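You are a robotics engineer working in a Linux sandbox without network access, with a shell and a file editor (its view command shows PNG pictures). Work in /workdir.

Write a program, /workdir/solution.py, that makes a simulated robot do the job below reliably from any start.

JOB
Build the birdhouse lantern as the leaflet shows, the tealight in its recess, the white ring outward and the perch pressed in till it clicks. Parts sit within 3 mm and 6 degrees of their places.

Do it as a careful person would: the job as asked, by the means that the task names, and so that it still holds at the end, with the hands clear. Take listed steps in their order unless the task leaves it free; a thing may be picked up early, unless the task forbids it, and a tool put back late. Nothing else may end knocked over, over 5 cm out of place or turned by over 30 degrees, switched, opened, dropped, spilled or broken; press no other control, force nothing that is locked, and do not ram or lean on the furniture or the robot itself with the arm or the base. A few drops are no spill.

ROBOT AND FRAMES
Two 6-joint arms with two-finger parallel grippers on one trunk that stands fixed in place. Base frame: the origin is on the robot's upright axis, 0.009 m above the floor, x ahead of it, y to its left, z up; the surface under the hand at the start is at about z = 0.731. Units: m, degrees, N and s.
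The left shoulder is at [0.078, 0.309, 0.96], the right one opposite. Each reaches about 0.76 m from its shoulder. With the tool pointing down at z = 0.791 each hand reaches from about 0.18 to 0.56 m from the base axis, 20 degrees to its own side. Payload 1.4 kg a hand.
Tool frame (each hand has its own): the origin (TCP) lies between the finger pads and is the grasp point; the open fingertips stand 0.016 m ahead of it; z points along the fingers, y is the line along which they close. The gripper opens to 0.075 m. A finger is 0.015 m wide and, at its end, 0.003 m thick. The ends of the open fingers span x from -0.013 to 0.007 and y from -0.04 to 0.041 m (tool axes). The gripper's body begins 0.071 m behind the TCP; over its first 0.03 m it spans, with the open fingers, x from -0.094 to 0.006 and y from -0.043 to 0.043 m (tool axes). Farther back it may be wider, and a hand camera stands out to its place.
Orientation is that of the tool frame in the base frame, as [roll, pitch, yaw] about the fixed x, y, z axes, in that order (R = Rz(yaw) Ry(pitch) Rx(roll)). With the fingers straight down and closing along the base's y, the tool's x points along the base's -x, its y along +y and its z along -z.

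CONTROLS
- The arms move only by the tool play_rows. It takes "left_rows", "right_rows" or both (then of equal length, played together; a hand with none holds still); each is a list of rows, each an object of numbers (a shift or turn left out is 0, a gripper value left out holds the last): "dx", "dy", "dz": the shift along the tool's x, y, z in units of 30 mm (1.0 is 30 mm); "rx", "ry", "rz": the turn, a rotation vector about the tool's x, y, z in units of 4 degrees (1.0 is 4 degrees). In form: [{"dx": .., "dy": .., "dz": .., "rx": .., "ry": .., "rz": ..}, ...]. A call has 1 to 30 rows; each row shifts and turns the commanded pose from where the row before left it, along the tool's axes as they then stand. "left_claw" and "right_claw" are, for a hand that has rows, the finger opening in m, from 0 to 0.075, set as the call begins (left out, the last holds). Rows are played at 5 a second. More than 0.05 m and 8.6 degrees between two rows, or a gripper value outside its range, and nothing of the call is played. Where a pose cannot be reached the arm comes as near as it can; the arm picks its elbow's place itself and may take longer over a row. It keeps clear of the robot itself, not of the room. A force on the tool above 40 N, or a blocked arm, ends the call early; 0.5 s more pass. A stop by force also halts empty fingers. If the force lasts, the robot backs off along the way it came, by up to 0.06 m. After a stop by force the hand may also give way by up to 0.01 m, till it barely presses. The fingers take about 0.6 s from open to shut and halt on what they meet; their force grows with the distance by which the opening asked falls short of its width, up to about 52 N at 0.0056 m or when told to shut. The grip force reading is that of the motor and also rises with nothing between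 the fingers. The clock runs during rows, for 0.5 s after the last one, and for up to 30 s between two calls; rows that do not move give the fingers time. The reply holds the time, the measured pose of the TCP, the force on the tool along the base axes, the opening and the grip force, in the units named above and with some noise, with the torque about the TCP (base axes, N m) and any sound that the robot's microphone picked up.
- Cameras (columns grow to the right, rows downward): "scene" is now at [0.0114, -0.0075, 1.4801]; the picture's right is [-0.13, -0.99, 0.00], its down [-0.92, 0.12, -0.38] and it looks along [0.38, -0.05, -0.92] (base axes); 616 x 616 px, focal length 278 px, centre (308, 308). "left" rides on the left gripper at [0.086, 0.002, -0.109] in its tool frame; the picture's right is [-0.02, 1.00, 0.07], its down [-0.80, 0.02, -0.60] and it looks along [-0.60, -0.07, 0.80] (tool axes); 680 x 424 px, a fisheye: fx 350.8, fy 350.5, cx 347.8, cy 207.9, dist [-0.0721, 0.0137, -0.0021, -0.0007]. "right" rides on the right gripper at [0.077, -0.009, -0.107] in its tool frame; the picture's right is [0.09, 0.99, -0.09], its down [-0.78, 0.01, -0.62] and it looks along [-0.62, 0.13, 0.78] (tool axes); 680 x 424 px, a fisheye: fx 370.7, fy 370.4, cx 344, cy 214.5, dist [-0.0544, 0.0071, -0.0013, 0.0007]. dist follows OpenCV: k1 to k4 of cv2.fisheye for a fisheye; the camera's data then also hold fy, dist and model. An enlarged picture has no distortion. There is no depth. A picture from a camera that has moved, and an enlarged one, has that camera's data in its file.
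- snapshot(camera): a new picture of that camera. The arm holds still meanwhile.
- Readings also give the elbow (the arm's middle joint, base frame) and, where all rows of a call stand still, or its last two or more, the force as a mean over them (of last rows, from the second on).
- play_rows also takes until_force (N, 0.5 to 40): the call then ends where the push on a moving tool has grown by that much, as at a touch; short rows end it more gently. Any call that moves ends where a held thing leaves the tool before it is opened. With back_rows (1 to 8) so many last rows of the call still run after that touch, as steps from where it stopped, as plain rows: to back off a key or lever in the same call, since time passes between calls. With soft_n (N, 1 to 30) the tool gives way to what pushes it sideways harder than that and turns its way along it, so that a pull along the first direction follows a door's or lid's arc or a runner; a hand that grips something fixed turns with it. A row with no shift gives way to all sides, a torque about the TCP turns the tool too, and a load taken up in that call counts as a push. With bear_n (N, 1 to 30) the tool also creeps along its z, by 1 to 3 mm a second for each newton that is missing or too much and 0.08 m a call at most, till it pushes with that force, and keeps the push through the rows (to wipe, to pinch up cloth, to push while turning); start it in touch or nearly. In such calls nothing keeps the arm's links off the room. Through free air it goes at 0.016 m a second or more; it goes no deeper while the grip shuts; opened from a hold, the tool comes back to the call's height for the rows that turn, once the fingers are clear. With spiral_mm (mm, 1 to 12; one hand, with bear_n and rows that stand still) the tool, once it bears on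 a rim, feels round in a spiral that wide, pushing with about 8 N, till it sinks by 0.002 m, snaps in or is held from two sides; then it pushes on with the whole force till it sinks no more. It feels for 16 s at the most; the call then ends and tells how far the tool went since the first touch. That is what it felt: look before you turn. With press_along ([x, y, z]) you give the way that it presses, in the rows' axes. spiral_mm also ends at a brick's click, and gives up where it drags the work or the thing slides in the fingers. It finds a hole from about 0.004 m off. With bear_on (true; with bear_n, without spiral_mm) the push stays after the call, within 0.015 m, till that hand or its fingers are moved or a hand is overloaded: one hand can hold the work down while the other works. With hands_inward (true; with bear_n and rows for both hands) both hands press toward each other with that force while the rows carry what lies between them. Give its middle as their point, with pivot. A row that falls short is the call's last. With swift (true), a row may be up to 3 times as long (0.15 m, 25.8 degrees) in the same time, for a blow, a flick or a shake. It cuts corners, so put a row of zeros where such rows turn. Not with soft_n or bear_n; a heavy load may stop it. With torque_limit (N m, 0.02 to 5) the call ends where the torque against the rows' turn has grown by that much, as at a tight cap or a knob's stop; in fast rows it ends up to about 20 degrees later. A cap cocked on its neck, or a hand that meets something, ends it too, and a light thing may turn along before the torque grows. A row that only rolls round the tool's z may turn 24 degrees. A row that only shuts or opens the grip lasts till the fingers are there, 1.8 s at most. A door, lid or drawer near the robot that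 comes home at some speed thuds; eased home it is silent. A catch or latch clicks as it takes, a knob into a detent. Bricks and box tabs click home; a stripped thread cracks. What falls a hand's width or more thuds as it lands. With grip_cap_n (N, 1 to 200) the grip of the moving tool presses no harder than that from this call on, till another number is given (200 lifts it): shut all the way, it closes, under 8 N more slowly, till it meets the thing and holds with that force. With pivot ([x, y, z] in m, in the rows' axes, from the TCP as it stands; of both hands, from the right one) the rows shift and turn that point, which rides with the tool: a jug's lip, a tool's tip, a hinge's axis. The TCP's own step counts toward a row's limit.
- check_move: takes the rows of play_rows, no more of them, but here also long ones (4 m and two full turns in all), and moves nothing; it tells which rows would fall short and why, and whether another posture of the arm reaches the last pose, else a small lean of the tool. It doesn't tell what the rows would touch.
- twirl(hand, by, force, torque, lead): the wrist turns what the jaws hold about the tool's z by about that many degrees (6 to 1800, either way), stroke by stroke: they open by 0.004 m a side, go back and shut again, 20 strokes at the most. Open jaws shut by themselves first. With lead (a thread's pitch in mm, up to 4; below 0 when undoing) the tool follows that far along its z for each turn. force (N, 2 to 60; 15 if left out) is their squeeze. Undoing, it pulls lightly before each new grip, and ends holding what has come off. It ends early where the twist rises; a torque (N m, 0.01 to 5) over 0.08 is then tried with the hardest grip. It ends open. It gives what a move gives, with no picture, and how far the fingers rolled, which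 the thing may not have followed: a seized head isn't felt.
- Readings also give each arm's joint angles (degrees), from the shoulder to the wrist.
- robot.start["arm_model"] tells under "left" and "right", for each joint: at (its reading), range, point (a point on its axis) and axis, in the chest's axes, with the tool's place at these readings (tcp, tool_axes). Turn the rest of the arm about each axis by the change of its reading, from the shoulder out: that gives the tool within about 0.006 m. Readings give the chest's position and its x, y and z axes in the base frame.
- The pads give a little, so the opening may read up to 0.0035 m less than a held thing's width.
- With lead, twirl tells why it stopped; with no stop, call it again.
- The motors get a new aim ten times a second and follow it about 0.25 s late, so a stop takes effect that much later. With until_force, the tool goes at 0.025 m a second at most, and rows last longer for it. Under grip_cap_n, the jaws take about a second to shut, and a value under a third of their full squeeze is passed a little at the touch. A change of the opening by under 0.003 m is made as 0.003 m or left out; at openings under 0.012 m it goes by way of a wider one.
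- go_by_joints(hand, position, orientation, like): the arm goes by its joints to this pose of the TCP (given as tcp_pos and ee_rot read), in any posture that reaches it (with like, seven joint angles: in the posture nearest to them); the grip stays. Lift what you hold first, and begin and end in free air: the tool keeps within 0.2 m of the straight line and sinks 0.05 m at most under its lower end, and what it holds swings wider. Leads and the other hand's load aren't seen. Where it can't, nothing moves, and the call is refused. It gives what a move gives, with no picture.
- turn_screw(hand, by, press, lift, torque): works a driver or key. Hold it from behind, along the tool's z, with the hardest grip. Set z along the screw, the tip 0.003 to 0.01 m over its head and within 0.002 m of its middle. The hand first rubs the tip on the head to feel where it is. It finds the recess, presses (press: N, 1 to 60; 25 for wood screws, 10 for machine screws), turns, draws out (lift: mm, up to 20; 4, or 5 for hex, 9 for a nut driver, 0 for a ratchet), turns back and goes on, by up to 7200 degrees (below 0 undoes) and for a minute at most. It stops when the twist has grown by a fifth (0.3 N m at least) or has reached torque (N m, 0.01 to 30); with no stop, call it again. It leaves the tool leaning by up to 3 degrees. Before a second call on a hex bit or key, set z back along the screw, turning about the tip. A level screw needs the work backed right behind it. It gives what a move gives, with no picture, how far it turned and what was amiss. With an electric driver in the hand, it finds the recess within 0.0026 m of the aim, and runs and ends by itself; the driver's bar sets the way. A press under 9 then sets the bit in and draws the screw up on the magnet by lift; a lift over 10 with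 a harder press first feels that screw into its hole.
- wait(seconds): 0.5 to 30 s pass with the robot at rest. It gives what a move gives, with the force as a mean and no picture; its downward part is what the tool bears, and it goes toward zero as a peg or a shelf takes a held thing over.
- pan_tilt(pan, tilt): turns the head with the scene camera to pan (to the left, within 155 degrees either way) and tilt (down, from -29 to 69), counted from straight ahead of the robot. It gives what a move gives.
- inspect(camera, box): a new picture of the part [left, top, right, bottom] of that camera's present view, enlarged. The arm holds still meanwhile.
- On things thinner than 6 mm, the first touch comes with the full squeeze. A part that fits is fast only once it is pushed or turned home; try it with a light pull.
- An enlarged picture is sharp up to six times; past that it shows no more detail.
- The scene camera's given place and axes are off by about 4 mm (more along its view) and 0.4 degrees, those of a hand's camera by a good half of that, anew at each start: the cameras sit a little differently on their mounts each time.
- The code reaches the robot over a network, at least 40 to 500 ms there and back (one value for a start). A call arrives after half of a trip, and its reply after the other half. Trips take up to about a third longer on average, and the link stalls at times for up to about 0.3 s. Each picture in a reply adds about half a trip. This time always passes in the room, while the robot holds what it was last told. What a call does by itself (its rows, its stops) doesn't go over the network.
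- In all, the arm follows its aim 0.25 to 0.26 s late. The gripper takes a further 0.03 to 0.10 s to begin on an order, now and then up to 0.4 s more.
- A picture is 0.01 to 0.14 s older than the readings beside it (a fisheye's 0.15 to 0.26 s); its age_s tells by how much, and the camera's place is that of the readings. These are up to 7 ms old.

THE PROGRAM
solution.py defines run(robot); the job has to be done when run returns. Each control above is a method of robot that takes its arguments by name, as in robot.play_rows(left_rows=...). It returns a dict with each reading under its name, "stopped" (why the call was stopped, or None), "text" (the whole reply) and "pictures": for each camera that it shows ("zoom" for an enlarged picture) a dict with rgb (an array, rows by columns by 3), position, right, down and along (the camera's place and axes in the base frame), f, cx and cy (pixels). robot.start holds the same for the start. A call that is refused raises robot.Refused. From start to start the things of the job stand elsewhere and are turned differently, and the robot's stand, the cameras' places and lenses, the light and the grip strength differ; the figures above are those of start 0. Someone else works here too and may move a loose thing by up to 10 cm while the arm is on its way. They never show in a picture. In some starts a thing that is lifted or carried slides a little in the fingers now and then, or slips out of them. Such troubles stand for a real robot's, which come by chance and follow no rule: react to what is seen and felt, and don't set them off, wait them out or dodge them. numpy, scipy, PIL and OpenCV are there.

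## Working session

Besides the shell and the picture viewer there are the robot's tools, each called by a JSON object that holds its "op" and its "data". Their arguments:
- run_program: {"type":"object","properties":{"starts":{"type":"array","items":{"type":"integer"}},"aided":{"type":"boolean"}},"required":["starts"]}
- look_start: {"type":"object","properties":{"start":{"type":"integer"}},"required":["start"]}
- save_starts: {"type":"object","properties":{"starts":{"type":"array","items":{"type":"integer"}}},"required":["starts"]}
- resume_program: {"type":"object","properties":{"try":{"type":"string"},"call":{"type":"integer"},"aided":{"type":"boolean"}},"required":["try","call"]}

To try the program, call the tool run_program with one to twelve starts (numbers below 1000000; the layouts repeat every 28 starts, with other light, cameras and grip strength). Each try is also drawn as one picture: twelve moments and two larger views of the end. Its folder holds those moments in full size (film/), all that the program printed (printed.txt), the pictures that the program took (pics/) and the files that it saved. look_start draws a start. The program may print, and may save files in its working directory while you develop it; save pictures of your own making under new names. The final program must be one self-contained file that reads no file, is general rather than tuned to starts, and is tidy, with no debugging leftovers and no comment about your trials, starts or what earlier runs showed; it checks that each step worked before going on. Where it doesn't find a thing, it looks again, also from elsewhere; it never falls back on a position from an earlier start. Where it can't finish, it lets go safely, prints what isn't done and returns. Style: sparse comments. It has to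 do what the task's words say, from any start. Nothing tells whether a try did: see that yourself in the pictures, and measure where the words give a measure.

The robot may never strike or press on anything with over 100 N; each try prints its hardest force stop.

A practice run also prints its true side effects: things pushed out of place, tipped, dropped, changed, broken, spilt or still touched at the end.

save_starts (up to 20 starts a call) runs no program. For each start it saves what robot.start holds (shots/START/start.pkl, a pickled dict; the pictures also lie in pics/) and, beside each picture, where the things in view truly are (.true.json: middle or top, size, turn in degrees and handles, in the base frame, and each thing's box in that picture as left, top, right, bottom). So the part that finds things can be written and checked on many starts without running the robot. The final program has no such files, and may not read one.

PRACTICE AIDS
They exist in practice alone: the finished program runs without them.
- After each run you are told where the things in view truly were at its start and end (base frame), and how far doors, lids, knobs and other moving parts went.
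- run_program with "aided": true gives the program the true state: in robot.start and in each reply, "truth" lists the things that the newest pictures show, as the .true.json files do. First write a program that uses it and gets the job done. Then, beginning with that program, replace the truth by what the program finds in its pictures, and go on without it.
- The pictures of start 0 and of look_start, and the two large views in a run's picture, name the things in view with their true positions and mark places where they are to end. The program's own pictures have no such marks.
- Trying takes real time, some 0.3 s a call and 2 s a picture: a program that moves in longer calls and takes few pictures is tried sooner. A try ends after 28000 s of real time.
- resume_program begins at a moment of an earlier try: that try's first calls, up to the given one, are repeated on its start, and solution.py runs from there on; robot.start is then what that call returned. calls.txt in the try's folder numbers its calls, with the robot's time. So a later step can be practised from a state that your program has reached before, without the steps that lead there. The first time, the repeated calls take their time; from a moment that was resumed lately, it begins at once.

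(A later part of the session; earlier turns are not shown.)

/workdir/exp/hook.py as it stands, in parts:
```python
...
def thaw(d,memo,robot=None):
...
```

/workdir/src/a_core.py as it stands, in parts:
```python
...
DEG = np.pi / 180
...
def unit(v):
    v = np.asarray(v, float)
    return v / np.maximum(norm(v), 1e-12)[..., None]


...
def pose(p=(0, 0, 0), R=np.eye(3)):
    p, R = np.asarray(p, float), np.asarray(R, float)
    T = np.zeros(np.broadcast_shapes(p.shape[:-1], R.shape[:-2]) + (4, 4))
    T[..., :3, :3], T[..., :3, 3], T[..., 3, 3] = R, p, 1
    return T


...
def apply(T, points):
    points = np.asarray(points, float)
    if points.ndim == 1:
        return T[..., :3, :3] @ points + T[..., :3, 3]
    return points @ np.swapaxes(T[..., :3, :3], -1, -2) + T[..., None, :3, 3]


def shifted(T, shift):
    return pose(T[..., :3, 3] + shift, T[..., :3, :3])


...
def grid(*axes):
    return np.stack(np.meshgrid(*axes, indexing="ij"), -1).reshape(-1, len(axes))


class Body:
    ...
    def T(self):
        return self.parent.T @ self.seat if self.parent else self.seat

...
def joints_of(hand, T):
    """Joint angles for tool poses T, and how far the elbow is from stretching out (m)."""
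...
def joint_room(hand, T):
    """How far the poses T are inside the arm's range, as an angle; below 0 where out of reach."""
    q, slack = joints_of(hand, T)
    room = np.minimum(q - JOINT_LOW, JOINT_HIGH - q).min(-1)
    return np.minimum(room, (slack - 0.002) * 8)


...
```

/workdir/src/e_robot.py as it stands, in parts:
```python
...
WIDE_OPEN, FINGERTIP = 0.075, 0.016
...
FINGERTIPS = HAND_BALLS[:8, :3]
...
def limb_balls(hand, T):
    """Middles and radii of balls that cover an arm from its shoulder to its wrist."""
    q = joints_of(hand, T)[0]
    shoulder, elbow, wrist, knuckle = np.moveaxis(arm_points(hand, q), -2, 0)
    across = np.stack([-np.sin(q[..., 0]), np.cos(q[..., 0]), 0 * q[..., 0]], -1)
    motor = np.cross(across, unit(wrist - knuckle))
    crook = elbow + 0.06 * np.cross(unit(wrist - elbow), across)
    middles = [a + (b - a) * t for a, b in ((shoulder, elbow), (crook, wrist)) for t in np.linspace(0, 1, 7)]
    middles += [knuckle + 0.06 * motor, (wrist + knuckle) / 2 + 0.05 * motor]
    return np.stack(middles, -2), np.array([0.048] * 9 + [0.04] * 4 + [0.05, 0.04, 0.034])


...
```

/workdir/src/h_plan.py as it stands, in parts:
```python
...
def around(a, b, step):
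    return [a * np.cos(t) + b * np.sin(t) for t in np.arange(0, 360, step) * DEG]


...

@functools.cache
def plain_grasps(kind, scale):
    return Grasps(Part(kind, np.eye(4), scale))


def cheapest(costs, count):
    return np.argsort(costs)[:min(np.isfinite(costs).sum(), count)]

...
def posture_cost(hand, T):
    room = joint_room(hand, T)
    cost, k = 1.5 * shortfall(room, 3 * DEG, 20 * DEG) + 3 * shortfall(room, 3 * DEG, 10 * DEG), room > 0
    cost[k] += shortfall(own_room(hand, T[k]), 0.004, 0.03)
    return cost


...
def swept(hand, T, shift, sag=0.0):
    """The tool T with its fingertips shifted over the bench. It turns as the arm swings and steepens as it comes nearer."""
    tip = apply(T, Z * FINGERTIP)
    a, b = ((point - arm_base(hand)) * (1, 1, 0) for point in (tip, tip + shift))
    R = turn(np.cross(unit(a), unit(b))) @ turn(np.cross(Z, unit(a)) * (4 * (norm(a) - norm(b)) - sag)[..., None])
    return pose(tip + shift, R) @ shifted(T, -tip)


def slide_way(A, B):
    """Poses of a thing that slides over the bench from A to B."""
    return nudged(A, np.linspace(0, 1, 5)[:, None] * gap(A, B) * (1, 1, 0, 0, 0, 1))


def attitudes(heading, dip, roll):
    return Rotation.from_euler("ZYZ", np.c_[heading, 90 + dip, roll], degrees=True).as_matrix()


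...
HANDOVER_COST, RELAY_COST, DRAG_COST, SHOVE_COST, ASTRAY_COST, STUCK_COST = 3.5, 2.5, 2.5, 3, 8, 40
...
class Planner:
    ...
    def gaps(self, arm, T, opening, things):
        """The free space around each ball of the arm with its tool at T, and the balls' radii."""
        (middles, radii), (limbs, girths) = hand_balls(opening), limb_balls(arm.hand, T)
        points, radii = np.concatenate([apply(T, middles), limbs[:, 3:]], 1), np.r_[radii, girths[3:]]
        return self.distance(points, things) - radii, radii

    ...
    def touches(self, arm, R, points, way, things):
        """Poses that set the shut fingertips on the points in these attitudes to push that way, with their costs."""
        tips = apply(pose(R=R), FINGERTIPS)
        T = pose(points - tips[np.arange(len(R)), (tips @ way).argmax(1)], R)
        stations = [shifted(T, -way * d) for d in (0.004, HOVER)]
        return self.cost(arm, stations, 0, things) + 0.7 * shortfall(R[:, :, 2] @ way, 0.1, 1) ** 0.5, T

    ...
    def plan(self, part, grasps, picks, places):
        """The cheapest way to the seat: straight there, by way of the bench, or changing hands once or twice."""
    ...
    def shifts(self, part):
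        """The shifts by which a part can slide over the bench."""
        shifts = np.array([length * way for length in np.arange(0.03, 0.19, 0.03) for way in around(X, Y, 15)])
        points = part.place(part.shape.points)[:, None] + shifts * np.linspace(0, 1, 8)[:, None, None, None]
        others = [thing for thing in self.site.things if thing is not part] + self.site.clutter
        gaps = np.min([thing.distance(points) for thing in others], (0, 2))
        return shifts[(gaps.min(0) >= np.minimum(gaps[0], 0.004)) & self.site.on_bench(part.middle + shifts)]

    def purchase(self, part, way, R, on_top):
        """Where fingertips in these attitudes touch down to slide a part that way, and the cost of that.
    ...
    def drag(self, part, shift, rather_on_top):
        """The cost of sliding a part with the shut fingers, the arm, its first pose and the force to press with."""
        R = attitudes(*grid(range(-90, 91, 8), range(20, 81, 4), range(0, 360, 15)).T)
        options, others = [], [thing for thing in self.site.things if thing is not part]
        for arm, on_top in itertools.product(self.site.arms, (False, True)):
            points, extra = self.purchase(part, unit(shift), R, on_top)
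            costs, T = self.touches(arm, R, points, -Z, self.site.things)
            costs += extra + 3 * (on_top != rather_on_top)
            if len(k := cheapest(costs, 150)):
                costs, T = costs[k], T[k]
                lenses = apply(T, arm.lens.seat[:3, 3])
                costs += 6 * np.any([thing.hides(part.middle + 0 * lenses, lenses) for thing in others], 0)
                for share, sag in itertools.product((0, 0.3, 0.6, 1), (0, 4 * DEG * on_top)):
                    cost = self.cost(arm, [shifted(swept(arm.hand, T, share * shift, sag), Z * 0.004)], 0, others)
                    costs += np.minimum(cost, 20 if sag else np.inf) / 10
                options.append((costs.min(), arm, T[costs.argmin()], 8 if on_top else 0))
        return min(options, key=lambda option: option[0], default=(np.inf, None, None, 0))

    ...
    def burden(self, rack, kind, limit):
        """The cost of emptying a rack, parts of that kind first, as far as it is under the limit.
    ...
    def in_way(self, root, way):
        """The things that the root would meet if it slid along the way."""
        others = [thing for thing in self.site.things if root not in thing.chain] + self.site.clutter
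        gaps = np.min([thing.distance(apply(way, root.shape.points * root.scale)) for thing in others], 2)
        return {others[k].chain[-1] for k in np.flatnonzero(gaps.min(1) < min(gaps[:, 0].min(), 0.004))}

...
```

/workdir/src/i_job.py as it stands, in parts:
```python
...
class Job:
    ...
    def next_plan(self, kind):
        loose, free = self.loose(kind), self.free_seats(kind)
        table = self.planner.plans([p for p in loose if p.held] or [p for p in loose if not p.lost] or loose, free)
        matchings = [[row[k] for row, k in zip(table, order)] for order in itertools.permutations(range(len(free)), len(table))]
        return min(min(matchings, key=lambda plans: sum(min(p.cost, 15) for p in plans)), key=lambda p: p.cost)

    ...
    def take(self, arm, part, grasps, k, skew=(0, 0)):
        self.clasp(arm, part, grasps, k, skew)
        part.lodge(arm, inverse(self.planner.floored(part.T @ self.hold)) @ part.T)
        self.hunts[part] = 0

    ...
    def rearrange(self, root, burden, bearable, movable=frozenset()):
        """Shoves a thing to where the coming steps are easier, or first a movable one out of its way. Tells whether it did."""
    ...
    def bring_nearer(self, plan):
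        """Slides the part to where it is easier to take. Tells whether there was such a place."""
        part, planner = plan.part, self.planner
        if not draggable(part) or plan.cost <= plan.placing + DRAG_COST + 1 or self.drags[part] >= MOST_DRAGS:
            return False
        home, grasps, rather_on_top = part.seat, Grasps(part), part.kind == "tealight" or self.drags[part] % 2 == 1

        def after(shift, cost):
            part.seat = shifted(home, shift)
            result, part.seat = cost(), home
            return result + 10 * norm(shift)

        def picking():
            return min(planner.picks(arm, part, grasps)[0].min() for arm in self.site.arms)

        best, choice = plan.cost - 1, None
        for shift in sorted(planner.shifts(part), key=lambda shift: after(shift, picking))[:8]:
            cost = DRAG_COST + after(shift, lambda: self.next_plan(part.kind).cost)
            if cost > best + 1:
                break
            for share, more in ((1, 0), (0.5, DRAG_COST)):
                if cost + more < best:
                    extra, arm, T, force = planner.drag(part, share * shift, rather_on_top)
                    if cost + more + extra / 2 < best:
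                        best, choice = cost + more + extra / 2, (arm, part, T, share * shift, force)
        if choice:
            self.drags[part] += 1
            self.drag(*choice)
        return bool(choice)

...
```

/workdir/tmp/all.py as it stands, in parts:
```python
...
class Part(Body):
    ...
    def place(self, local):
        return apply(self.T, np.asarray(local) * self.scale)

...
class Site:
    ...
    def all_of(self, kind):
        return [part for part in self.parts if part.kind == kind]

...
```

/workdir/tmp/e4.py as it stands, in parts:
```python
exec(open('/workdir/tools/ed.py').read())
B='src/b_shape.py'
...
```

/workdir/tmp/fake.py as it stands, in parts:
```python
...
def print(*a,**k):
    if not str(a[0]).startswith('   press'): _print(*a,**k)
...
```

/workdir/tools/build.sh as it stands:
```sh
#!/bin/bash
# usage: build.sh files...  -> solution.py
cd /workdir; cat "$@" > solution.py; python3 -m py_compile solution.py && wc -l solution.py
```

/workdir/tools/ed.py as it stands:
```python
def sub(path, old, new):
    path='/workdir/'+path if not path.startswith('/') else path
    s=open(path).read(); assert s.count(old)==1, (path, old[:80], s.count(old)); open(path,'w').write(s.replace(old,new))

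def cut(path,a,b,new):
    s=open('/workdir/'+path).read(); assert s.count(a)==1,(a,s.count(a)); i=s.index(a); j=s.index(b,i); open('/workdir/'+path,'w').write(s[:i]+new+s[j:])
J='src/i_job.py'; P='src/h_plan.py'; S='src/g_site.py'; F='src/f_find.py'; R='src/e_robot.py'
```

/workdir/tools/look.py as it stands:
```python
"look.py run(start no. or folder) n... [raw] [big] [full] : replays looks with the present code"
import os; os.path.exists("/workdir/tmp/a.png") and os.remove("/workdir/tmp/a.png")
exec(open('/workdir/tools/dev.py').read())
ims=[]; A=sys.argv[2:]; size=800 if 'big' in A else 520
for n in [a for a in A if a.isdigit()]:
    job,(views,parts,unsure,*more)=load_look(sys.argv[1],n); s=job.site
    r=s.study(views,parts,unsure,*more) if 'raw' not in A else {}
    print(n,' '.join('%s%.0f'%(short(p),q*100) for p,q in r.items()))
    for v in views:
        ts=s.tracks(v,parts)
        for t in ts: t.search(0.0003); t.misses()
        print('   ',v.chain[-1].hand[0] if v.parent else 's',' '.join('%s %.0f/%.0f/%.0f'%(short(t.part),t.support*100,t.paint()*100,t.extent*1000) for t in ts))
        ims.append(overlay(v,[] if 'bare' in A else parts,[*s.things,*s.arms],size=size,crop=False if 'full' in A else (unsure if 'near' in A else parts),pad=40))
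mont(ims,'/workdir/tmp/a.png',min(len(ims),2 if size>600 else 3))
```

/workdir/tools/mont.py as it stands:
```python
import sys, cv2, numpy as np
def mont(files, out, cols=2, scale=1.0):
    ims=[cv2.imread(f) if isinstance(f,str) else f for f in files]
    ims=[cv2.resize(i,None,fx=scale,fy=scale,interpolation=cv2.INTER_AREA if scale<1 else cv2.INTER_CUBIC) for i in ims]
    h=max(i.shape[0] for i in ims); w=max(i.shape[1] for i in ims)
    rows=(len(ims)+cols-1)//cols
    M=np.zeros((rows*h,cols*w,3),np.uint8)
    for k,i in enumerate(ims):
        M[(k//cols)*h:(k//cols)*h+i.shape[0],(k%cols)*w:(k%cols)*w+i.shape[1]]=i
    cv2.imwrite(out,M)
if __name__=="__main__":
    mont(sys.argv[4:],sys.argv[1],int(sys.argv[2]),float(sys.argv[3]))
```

```bash
cd /workdir && cat tools/dev.py | head -40; cat > tmp/d446.py <<'E'
exec(open('/workdir/tools/dev.py').read())
o=thaw(pickle.load(open(sys.argv[1],'rb')),{},None); job=o[0]
def drag(s,arm,root,T,shift,f):
    print('DRAG(%s %s %d %d dip%.0f tilt%.0f head%.0f at %s)'%(arm.hand,root.kind[:3],*(shift[:2]*1000),np.arcsin(-T[2,2])/DEG,np.arcsin(T[2,1])/DEG,np.arctan2(T[1,2],T[0,2])/DEG,((apply(T,Z*FINGERTIP)-root.middle)*1000).round()))
    others=[t for t in s.site.things if t is not root]
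    for sh in (0,.3,.6,1):
        for sag in (0,4):
            g,r=s.planner.gaps(arm,swept(arm.hand,T[None],sh*shift,sag*DEG),0,others); g=g[0]; k=np.flatnonzero(r>.005); i=k[g[k].argmin()]; print('  ',sh,sag,'gap %.0f ball %d'%(g[i]*1000,i-len(r)),end='')
        print()
Job.drag=drag
print(job.bring_nearer(job.next_plan('tealight')))
E
time python3 tmp/d446.py runs/071_start446/job017.pkl
```

```text
import os
os.environ['OPENBLAS_NUM_THREADS']='1'
import sys,glob,pickle,json,os,time
sys.path.insert(0,'/workdir/tools')
from mont import mont
for _f in sorted(glob.glob('/workdir/src/*.py')): exec(compile(open(_f).read(),_f,'exec'))
np.set_printoptions(precision=4,suppress=True,linewidth=200)
def tool_of(r,h):
    return pose(r[h+'_tcp_pos'],Rotation.from_euler('xyz',r[h+'_ee_rot'],degrees=True).as_matrix())
def loadpic(path):
    d=json.load(open(path.replace('.png','.json'))); d['rgb']=cv2.imread(path)[:,:,::-1].copy(); return d
def rectify(view,T,xr,yr,ppm=5,scale=1.0,grid=10):
    "plane z=0 of T; ranges in nominal mm"
    xs=np.arange(xr[0],xr[1],1/ppm); ys=np.arange(yr[1],yr[0],-1/ppm)
    A,B=np.meshgrid(xs,ys); P=np.stack([A,B,0*A],-1)*scale/1000
    uv=view.project(P@T[:3,:3].T+T[:3,3]).astype('f4')
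    im=cv2.remap(view.rgb[:,:,::-1].copy(),uv,None,cv2.INTER_CUBIC); ov=im.copy()
    if grid:
        for x in range(int(np.ceil(xr[0]/grid))*grid,int(xr[1]),grid):
            u=int((x-xr[0])*ppm); cv2.line(ov,(u,0),(u,9999),(255,0,0),1); cv2.putText(ov,str(x),(u+1,12),0,0.4,(255,0,0),1); cv2.putText(im,str(x),(u+1,12),0,0.4,(255,0,0),1)
        for y in range(int(np.ceil(yr[0]/grid))*grid,int(yr[1]),grid):
            v=int((yr[1]-y)*ppm); cv2.line(ov,(0,v),(9999,v),(255,0,0),1); cv2.putText(ov,str(y),(1,v-2),0,0.4,(255,0,0),1); cv2.putText(im,str(y),(1,v-2),0,0.4,(255,0,0),1)
    return cv2.addWeighted(im,0.7,ov,0.3,0)
def overlay(view,parts,blockers=(),zoom=2,crop=False,pad=20,size=None,col=(255,0,255)):
    im=view.rgb[:,:,::-1]; lo=np.zeros(2,int)
    if crop:
        uv=view.project(np.concatenate([p.corners for p in (parts if crop is True else crop)]))
        lo=np.clip(uv.min(0)-pad,0,view.size-8).astype(int); hi=np.maximum(np.clip(uv.max(0)+pad,0,view.size).astype(int),lo+8); im=im[lo[1]:hi[1],lo[0]:hi[0]]
    if size: zoom=size/max(im.shape[:2])
    im=cv2.resize(np.ascontiguousarray(im),None,fx=zoom,fy=zoom,interpolation=cv2.INTER_CUBIC)
    for p in parts:
        t=Track(view,p,list(parts)+list(blockers))
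        if not len(t.edges): continue
        uv,half,n=t.image_edges()
        for a,h in zip(uv,half):
            q=[tuple(int(v) for v in np.round(((a+sg*0.5*h-lo+0.5)*zoom-0.5)*16)) for sg in (1,-1)]
            cv2.line(im,q[0],q[1],col,1,cv2.LINE_AA,4)
    return im
def mm(g): return '[%5.1f %5.1f %5.1f mm %5.2f %5.2f %5.2f d]'%(*(g[:3]*1000),*(g[3:6]/DEG))

False
real	0m35.438s
user	0m35.074s
sys	0m0.356s
```

```bash
cd /workdir && cat > tmp/d446b.py <<'E'
exec(open('/workdir/tools/dev.py').read())
o=thaw(pickle.load(open(sys.argv[1],'rb')),{},None); job=o[0]; s=job.site; pl=job.planner
for p in s.things: print(p.kind,(p.middle*1000).round(), end='; ')
print(s.level,s.scale)
(part,)=s.all_of('tealight'); arm=s.arms[0]
R=attitudes(*grid(range(-90, 91, 8), range(20, 81, 4), range(0, 360, 15)).T)
for R in (R,attitudes(*grid(range(-90, 91, 3), range(8, 60, 2), range(0, 360, 10)).T)):
  for on_top in (True,False):
    points,extra=pl.purchase(part,-X,R,on_top)
    tips = apply(pose(R=R), FINGERTIPS); T = pose(points - tips[np.arange(len(R)), (tips @ -Z).argmax(1)], R); T=shifted(T,Z*.004)
    pc=posture_cost(arm.hand,T); k=np.flatnonzero(np.isfinite(pc)); print(on_top,len(R),'reach',len(k))
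    if not len(k): continue
    g,r=pl.gaps(arm,T[k],0,s.things); f=g[:,r<.005].min(1); b=g[:,r>.005]; ok=np.flatnonzero(f>.0003); print(' fingers ok',len(ok))
    for i in ok[np.argsort(-b[ok].min(1))][:8]:
        t=T[k[i]]; print('  gap %.1f ball %d pc %.1f'%(b[i].min()*1000,b[i].argmin()-b.shape[1],pc[k[i]]),'dip%.0f tilt%.0f head%.0f'%(np.arcsin(-t[2,2])/DEG,np.arcsin(t[2,1])/DEG,np.arctan2(t[1,2],t[0,2])/DEG),(joints_of(arm.hand,t)[0]/DEG).round())
print((pl.shifts(part)[:,:2]*1000).round().astype(int).tolist())
E
time python3 tmp/d446b.py runs/071_start446/job017.pkl; ls runs/071_start446 | head -30; python3 tools/look.py 071_start446 1 full bare
```

```text
floor [348. -21. 748.]; wall rack [ 548. -258.  750.]; gable wall [ 569. -319.  807.]; entrance wall [ 588. -207.  807.]; low wall [ 506. -308.  785.]; low wall [ 524. -197.  785.]; post rack [562. 216. 748.]; post [504. 281. 790.]; post [566. 303. 790.]; post [524. 225. 790.]; post [586. 246. 791.]; roof [394. 191. 777.]; bird [539.  21. 764.]; perch [494. -24. 747.]; tealight [794. 181. 756.]; leaflet [811. 581. 875.]; leaflet [ 715. -776.  877.]; leaflet [736. -86. 878.]; plate [   0.    0. 1095.]; 0.74 1.0003302623404573
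True 8832 reach 76
 fingers ok 20
  gap 1.4 ball -19 pc 3.6 dip24 tilt-52 head6 [ -8.  86. -53. -99.  13.  66.]
  gap 0.9 ball -3 pc 4.2 dip24 tilt62 head-42 [ -6.  88. -55. -94. -33. -92.]
  gap -2.7 ball -3 pc 2.1 dip24 tilt-62 head6 [  -8.   85.  -49. -102.   13.   81.]
  gap -4.5 ball -3 pc 4.3 dip20 tilt54 head-42 [ -5.  88. -55. -99. -34. -74.]
  gap -4.7 ball -3 pc 3.6 dip24 tilt-62 head-2 [  -6.   88.  -53. -101.    3.   76.]
  gap -6.2 ball -3 pc 1.6 dip20 tilt-54 head6 [  -8.   85.  -47. -108.   14.   65.]
  gap -8.6 ball -19 pc 4.5 dip28 tilt-59 head14 [-10.  87. -55. -91.  21.  87.]
  gap -9.6 ball -3 pc 2.6 dip20 tilt-54 head-2 [  -6.   87.  -50. -107.    4.   61.]
False 8832 reach 0
True 57096 reach 2107
 fingers ok 395
  gap 7.6 ball -3 pc 4.3 dip28 tilt-60 head3 [ -7.  87. -55. -94.   9.  85.]
  gap 7.3 ball -3 pc 4.2 dip26 tilt-58 head3 [ -7.  87. -55. -96.   9.  74.]
  gap 5.6 ball -19 pc 4.0 dip24 tilt-52 head3 [ -7.  87. -54. -98.  10.  64.]
  gap 4.4 ball -19 pc 3.8 dip28 tilt-60 head6 [ -8.  86. -53. -94.  12.  86.]
  gap 3.2 ball -19 pc 3.7 dip26 tilt-58 head6 [ -8.  86. -53. -96.  12.  76.]
  gap 1.4 ball -19 pc 3.6 dip24 tilt-52 head6 [ -8.  86. -53. -99.  13.  66.]
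  gap 0.8 ball -3 pc 2.5 dip26 tilt-62 head6 [ -8.  86. -50. -99.  12.  86.]
  gap 0.7 ball -3 pc 2.5 dip24 tilt-59 head6 [  -8.   86.  -50. -101.   13.   76.]
False 57096 reach 0
[[30, 0], [29, 8], [26, 15], [21, 21], [15, 26], [8, 29], [0, 30], [-8, 29], [-15, 26], [-21, 21], [-26, 15], [-29, 8], [-30, 0], [-29, -8], [-26, -15], [-21, -21], [-15, -26], [-8, -29], [0, -30], [8, -29], [15, -26], [21, -21], [26, -15], [29, -8], [-30, 52], [-42, 42], [-52, 30], [-58, 16], [-60, 0], [-58, -16], [-52, -30], [-42, -42], [-30, -52], [-16, -58], [0, -60], [16, -58], [-64, 64], [-78, 45], [-87, 23], [-90, 0], [-64, -64], [-45, -78], [-23, -87], [0, -90], [-85, 85], [-104, 60], [-116, 31], [-120, 0], [-60, -104], [-31, -116], [-130, 75], [-145, 39], [-75, -130], [-39, -145], [-156, 90], [-47, -174]]
calls.txt
end.pkl
film
film.png
job017.pkl
job033.pkl
job043.pkl
job056.pkl
job066.pkl
job075.pkl
job105.pkl
log.txt
look001.pkl
look002.pkl
look003.pkl
look004.pkl
pics
printed.txt
solution.py
trace.pkl
1 tea75
    s tea 92/75/127
    l tea 79/75/157
real	0m1.203s
user	0m1.075s
sys	0m0.128s
```

```bash
cd /workdir && python3 - <<'E'
exec(open('tools/ed.py').read())
cut(P,'''        R = attitudes(*grid(range(-90, 91, 8), range(20, 81, 4), range(0, 360, 15)).T)
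''','''            costs, T = self.touches(arm, R, points, -Z, self.site.things)''','''        options, others, turns = [], [thing for thing in self.site.things if thing is not part], drag_attitudes()
        for arm, on_top in itertools.product(self.site.arms, (False, True)):
            points, _ = self.purchase(part, unit(shift), turns, on_top)
            R = turns[joint_room(arm.hand, pose(points - turns[:, :, 2] * FINGERTIP, turns)) > 0]
            R = R[::len(R) // 1500 + 1]
            points, extra = self.purchase(part, unit(shift), R, on_top)
''')
sub(P,'''@functools.cache
def meeting_poses(hand):''','''@functools.cache
def drag_attitudes():
    return attitudes(*np.random.default_rng(0).uniform((-90, 20, 0), (90, 80, 360), (100000, 3)).T)


@functools.cache
def meeting_poses(hand):''')
E
time python3 tmp/d446.py runs/071_start446/job017.pkl
cat > tmp/d446c.py <<'E'
exec(open('/workdir/tools/dev.py').read())
o=thaw(pickle.load(open(sys.argv[1],'rb')),{},None); job=o[0]; s=job.site; pl=job.planner
(part,)=s.all_of('tealight'); (rack,)=s.all_of('post rack'); home=rack.seat
for sh in [0*X]+[.04*w for w in around(X,Y,45)]:
    rack.seat=shifted(home,sh); t=time.time(); c,arm,T,f=pl.drag(part,-.12*X,True); print((sh*1000).round(),'%.1f'%c,'%.1fs'%(time.time()-t))
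E
python3 tmp/d446c.py runs/071_start446/job017.pkl
```

```text
DRAG(left tea -120 0 dip24 tilt-53 head3 at [10. 13.  8.])
   0 0 gap 2 ball -3   0 4 gap -13 ball -3
   0.3 0 gap 21 ball -19   0.3 4 gap 9 ball -21
   0.6 0 gap 14 ball -19   0.6 4 gap 6 ball -19
   1 0 gap 6 ball -28   1 4 gap 2 ball -28
True
[0. 0. 0.] 18.6 0.4s
[40.  0.  0.] inf 0.3s
[28. 28.  0.] inf 0.3s
[ 0. 40.  0.] 9.9 0.3s
[-28.  28.   0.] 10.1 0.3s
[-40.   0.   0.] 10.8 0.3s
[-28. -28.  -0.] 11.0 0.3s
[ -0. -40.  -0.] inf 0.3s
[ 28. -28.   0.] inf 0.3s
real	0m17.475s
user	0m17.161s
sys	0m0.312s
```

```bash
cd /workdir && python3 - <<'E'
exec(open('tools/ed.py').read())
sub(J,'''        best, choice = plan.cost - 1, None
        for shift in sorted(planner.shifts(part), key=lambda shift: after(shift, picking))[:8]:
''','''        def hindrance(limit):
            cost = min(planner.drag(part, shifts[0], rather_on_top)[0], STUCK_COST)
            return cost + planner.burden(rack, None, limit - cost)

        best, choice, (rack,) = plan.cost - 1, None, self.site.all_of("post rack")
        shifts = sorted(planner.shifts(part), key=lambda shift: after(shift, picking))[:8]
        if shifts and part.kind == "tealight" and self.rearrange(rack, hindrance, 14):
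            return True
        for shift in shifts:
''')
sub(J,'''"""Slides the part to where it is easier to take. Tells whether there was such a place."""''','''"""Slides the part to where it is easier to take, or first the posts out of the arm's way. Tells whether it did."""''')
E
cat >> tmp/d446.py <<'E'
E
sed -i 's/^Job.drag=drag/Job.drag=drag\ndef shove(s,p): print("SHOVE",p.arm.hand,p.cost,mm(gap(p.part.chain[-1].T,p.seat.T))); p.part.chain[-1].put(p.seat.T); s.bring_nearer(s.next_plan("tealight"))\nJob.shove=shove/' tmp/d446.py
(time python3 tmp/d446.py runs/071_start446/job017.pkl) 2>&1 & (python3 tmp/fake.py 26 11 22 tea pos; ) ; wait
```

```text
26 DRAG(tea -120 0 dip29 tilt-46 head-1 at [12. 12.  8.]) te:l2.7(40,40 sl3) p p p p 55s
SHOVE left 2.0 [-20.0 34.6 0.0 | 0.0 0.0 0.0]
DRAG(left tea -120 0 dip23 tilt-53 head-1 at [11. 12.  8.])
   0 0 gap 7 ball -3   0 4 gap -8 ball -3
   0.3 0 gap 22 ball -31   0.3 4 gap 16 ball -31
   0.6 0 gap 12 ball -19   0.6 4 gap 4 ball -19
   1 0 gap 28 ball -25   1 4 gap 23 ball -25
True

real	1m17.120s
user	1m14.118s
sys	0m2.556s
11 SHOVE(post by pos l2.0: -35 20 0) DRAG(tea -127 -127 dip37 tilt-50 head1 at [11. 14.  6.]) t p p p po:l>>9.5(50,50) 95s
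22 DRAG(tea -120 0 dip38 tilt-52 head3 at [10. 15.  5.]) t p p p p 28s
```

```bash
cd /workdir && python3 - <<'E'
exec(open('tools/ed.py').read())
sub(P,"20 if sag else np.inf","50 if sag else np.inf")
E
cat > tmp/d446c.py <<'E'
exec(open('/workdir/tools/dev.py').read())
for f,shift in (('runs/071_start446/job017.pkl',-.12*X),('runs/071_start431/job017.pkl',np.array([-.09,-.156,0])),('runs/068_start375/job017.pkl',np.array([-.075,-.13,0]))):
  f=sorted(glob.glob(os.path.dirname(f)+'/job*'))[0]
  o=thaw(pickle.load(open(f,'rb')),{},None); job=o[0]; s=job.site; pl=job.planner; print(f)
  (part,)=s.all_of('tealight'); (rack,)=s.all_of('post rack'); home=rack.seat
  for sh in [0*X]+[.04*w for w in around(X,Y,30)]:
    rack.seat=shifted(home,sh); c,arm,T,f=pl.drag(part,shift,True)
    if not np.isfinite(c): continue
    others=[t for t in s.things if t is not part]; G=[]
    for share in (0,.3,.6,1):
        for sag in (0,4):
            g,r=pl.gaps(arm,shifted(swept(arm.hand,T[None],share*shift,sag*DEG),Z*.004),0,others); G.append(round(g[0][r>.005].min()*1000))
    b=pl.burden(rack,None,np.inf); rack.seat=home
    print((sh*1000).round(),'%.1f'%c,G,'burden %.1f'%b,[t.kind for t in pl.in_way(rack,slide_way(home,shifted(home,sh)))])
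E
python3 tmp/d446c.py; grep -h "PLAN.* post\|SHOVE" runs/071_start431/log.txt
```

```text
runs/071_start446/job017.pkl
[0. 0. 0.] 24.6 [6, -9, 16, 13, 18, 10, 6, 2] burden 0.1 []
[20. 35.  0.] 13.8 [7, -10, 16, 19, 16, 8, 7, 4] burden 0.2 []
[ 0. 40.  0.] 12.9 [10, -2, 16, 20, 16, 8, 25, 21] burden 0.1 []
[-20.  35.   0.] 12.9 [10, -5, 16, 20, 16, 8, 32, 27] burden 0.0 []
[-35.  20.   0.] 13.4 [7, -10, 16, 20, 16, 8, 32, 27] burden 0.0 []
[-40.   0.   0.] 13.8 [5, -13, 16, 16, 16, 8, 32, 27] burden 0.0 ['roof']
[-35. -20.  -0.] 13.8 [6, -12, 16, 9, 16, 8, 30, 27] burden 0.0 ['roof']
[-20. -35.  -0.] 14.1 [5, -10, 16, 8, 16, 8, 17, 14] burden 0.0 []
runs/071_start431/job017.pkl
[0. 0. 0.] 10.9 [7, -1, 9, 4, 17, 9, 14, 6] burden 0.2 []
PLAN c79 t238 cpu71 post 0.1 left [[0.0, 0.0, 67.0]] pitch 40 40 skew 0/0 slide 0 [48. 40.] 
PLAN c135 t329 cpu77 post 0.7 left [[0.0, 0.0, 67.0]] pitch 50 50 skew 0/0 slide 0 [-48.  40.] 
PLAN c174 t389 cpu82 post 0.9 right [[0.0, 0.0, 67.0]] pitch 50 50 skew 0/0 slide 0 [-48. -40.] 
PLAN c215 t467 cpu86 post 8.3 left [[0.0, 0.0, 67.0], [0.0, 0.0, 11.0], [0.0, 0.0, 67.0]] pitch 40 60 skew 0/0 slide 0 [ 48. -40.] 
SHOVE c425 floor low r 0.0 (0 40 -22)
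SHOVE c449 floor low r 0.0 (-80 0 -22)Traceback (most recent call last):
  File "/workdir/tmp/d446c.py", line 14, in <module>
    print((sh*1000).round(),'%.1f'%c,G,'burden %.1f'%b,[t.kind for t in pl.in_way(rack,slide_way(home,shifted(home,sh)))])
                                                        ^^^^^^
AttributeError: 'Clutter' object has no attribute 'kind'
```

```bash
cd /workdir && python3 - <<'E'
exec(open('tools/ed.py').read())
cut(J,'''        def hindrance(limit):''','''            cost = DRAG_COST + after(''','''        best, choice = plan.cost - 1, None
        for shift in sorted(planner.shifts(part), key=lambda shift: after(shift, picking))[:8]:
''')
sub(J,'''"""Slides the part to where it is easier to take, or first the posts out of the arm's way. Tells whether it did."""''','''"""Slides the part to where it is easier to take. Tells whether there was such a place."""''')
sub(R,"[0.05, 0.04, 0.034]","[0.045, 0.04, 0.034]")
cut(P,'''                for share, sag in itertools.product((0, 0.3, 0.6, 1), (0, 4 * DEG * on_top)):''','''                options.append((costs.min(), arm''','''                for share in (0, 0.3, 0.6, 1):
                    free, pressed = (shifted(swept(arm.hand, T, share * shift, sag), Z * 0.004) for sag in (0, 4 * DEG * on_top))
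                    gaps, radii = self.gaps(arm, pressed, 0, others)
                    costs += self.cost(arm, [free], 0, others) / 10 + np.maximum(2 - 200 * gaps[:, radii > 0.005].min(1), 0)
''')
E
sed -n '/def drag/,/def astray/p' src/h_plan.py
(python3 tmp/d446.py runs/071_start446/job017.pkl; python3 tmp/d446.py runs/071_start431/job017.pkl;  python3 tmp/d446.py $(ls runs/068_start375/job* | head -1) ) > tmp/o1.txt 2>&1 & (python3 tmp/fake.py 26 11 22 tea; ) ; wait; cat tmp/o1.txt
```

```text
    def drag(self, part, shift, rather_on_top):
        """The cost of sliding a part with the shut fingers, the arm, its first pose and the force to press with."""
        options, others, turns = [], [thing for thing in self.site.things if thing is not part], drag_attitudes()
        for arm, on_top in itertools.product(self.site.arms, (False, True)):
            points, _ = self.purchase(part, unit(shift), turns, on_top)
            R = turns[joint_room(arm.hand, pose(points - turns[:, :, 2] * FINGERTIP, turns)) > 0]
            R = R[::len(R) // 1500 + 1]
            points, extra = self.purchase(part, unit(shift), R, on_top)
            costs, T = self.touches(arm, R, points, -Z, self.site.things)
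            costs += extra + 3 * (on_top != rather_on_top)
            if len(k := cheapest(costs, 150)):
                costs, T = costs[k], T[k]
                lenses = apply(T, arm.lens.seat[:3, 3])
                costs += 6 * np.any([thing.hides(part.middle + 0 * lenses, lenses) for thing in others], 0)
                for share in (0, 0.3, 0.6, 1):
                    free, pressed = (shifted(swept(arm.hand, T, share * shift, sag), Z * 0.004) for sag in (0, 4 * DEG * on_top))
                    gaps, radii = self.gaps(arm, pressed, 0, others)
                    costs += self.cost(arm, [free], 0, others) / 10 + np.maximum(2 - 200 * gaps[:, radii > 0.005].min(1), 0)
                options.append((costs.min(), arm, T[costs.argmin()], 8 if on_top else 0))
        return min(options, key=lambda option: option[0], default=(np.inf, None, None, 0))

    def astray(self, rack):
def drag_attitudes():
    return attitudes(*np.random.default_rng(0).uniform((-90, 20, 0), (90, 80, 360), (100000, 3)).T)


@functools.cache
def meeting_poses(hand):
    """Tool poses at which this hand can offer a part to the other."""
    side = SIDE[hand]
    options = grid((0.32, 0.4), [0], (0.96, 1.03), np.arange(20, 140, 20) * -side, range(-20, 61, 20), range(0, 360, 30))
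    T = pose(options[:, :3], attitudes(*options[:, 3:].T))
    return T[(posture_cost(hand, T) < 0.5) & (apply(T, -WRIST_TO_TCP)[:, 1] * side > 0.07)]


def joint_path(hand, postures):
    """Tool poses along straight lines between the postures, no farther apart than a row may be."""
    path = [tool_at(hand, postures[:1])]
    for a, b in zip(postures, postures[1:]):
        poses = tool_at(hand, np.linspace(a, b, 13))
        steps = gap(poses[:-1], poses[1:]) * 12
        count = int(np.ceil(max(norm(steps[:, :3]).max() / 0.04, norm(steps[:, 3:]).max() / (7.5 * DEG)) - 1e-6))
        if count:
            path.append(tool_at(hand, np.linspace(a, b, count + 1)[1:]))
    return np.concatenate(path + [tool_at(hand, postures[-1:])])
26 DRAG(tea -120 0 dip29 tilt-46 head-1 at [12. 12.  8.]) te:l2.7(40,40 sl3) 51s
11 DRAG(tea -90 -155 dip37 tilt-36 head6 at [11. 12.  8.]) te:r2.7(40,40 sl3) 42s
22 DRAG(tea -120 0 dip38 tilt-52 head3 at [10. 15.  5.]) t 22s
DRAG(left tea -120 0 dip23 tilt-53 head-1 at [11. 12.  8.])
   0 0 gap 3 ball -3   0 4 gap -13 ball -3
   0.3 0 gap 14 ball -19   0.3 4 gap 5 ball -19
   0.6 0 gap 12 ball -19   0.6 4 gap 4 ball -19
   1 0 gap 7 ball -28   1 4 gap 3 ball -28
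True
DRAG(left tea -90 -155 dip34 tilt-37 head4 at [11. 12.  8.])
   0 0 gap 7 ball -17   0 4 gap 1 ball -18
   0.3 0 gap 5 ball -24   0.3 4 gap -3 ball -24
   0.6 0 gap 12 ball -31   0.6 4 gap 9 ball -31
   1 0 gap 16 ball -19   1 4 gap 8 ball -19
True
DRAG(left tea -75 -129 dip35 tilt-38 head2 at [12. 11.  8.])
   0 0 gap 5 ball -17   0 4 gap 0 ball -24
   0.3 0 gap 6 ball -24   0.3 4 gap -2 ball -24
   0.6 0 gap 12 ball -31   0.6 4 gap 7 ball -31
   1 0 gap 19 ball -19   1 4 gap 11 ball -19
True
```

```bash
cd /workdir && tools/build.sh src/*.py exp/hook.py && python3 -c "import ast;ast.parse(open('solution.py').read())" && awk 'length>130' src/*.py; cat tools/sum.sh; df -h /workdir | tail -1
```

```text
2922 solution.py
#!/bin/bash
# sum.sh <start|folder>... : only plans, setbacks, stops
for s in "$@"; do d=$(ls -d /workdir/runs/*_start$s /workdir/runs/$s 2>/dev/null | tail -1); echo "== $(basename $d)"
python3 - $d/log.txt <<'PY'
import sys,re
out=[];L=0;reach=0
for l in open(sys.argv[1]):
    l=l.rstrip()
    if m:=re.match(r' L(\d+)',l): L=int(m[1])
    elif m:=re.match(r'PLAN c(\d+) t\d+ cpu\d+ (...).*? ([\d.]+) (l|r)\w+ (\[\[.*\]\]) pitch (\S+) (\S+) skew (\S+) slide (\S+)',l):
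        out.append('|L%d %s%s %s%s%s'%(L+1,m[2],m[3],m[4],'>'*m[5].count('], ['),(' sk'+m[8] if m[8]!='0/0' else '')+'_'*('RELAY' in l)))
    elif 'out of reach :' in l:
        j=re.search(r'joint (\d)',l); t='J'+(j[1] if j else '?')
        if out[-1]!=t: out.append(t)
    elif l.startswith('  !'):
        l=re.sub(r'stops so far: \d+, the hardest at \d+ N','',l); t=re.sub(r'stopped in row \d+ \(\w+ hand\): the force on the tool changed by.*got','',l).strip()
        if len(t)>7: out.append(t[:90])
    elif l.startswith(('   miss','   press','  grip','  view','front')): pass
    else: out.append(('@L%d '%L if l.startswith(('Setback','TROUBLE')) else '')+l.strip()[:110])
print(' '.join(out))
PY
done
/dev/vda        252G   25G   57G  30% /
```

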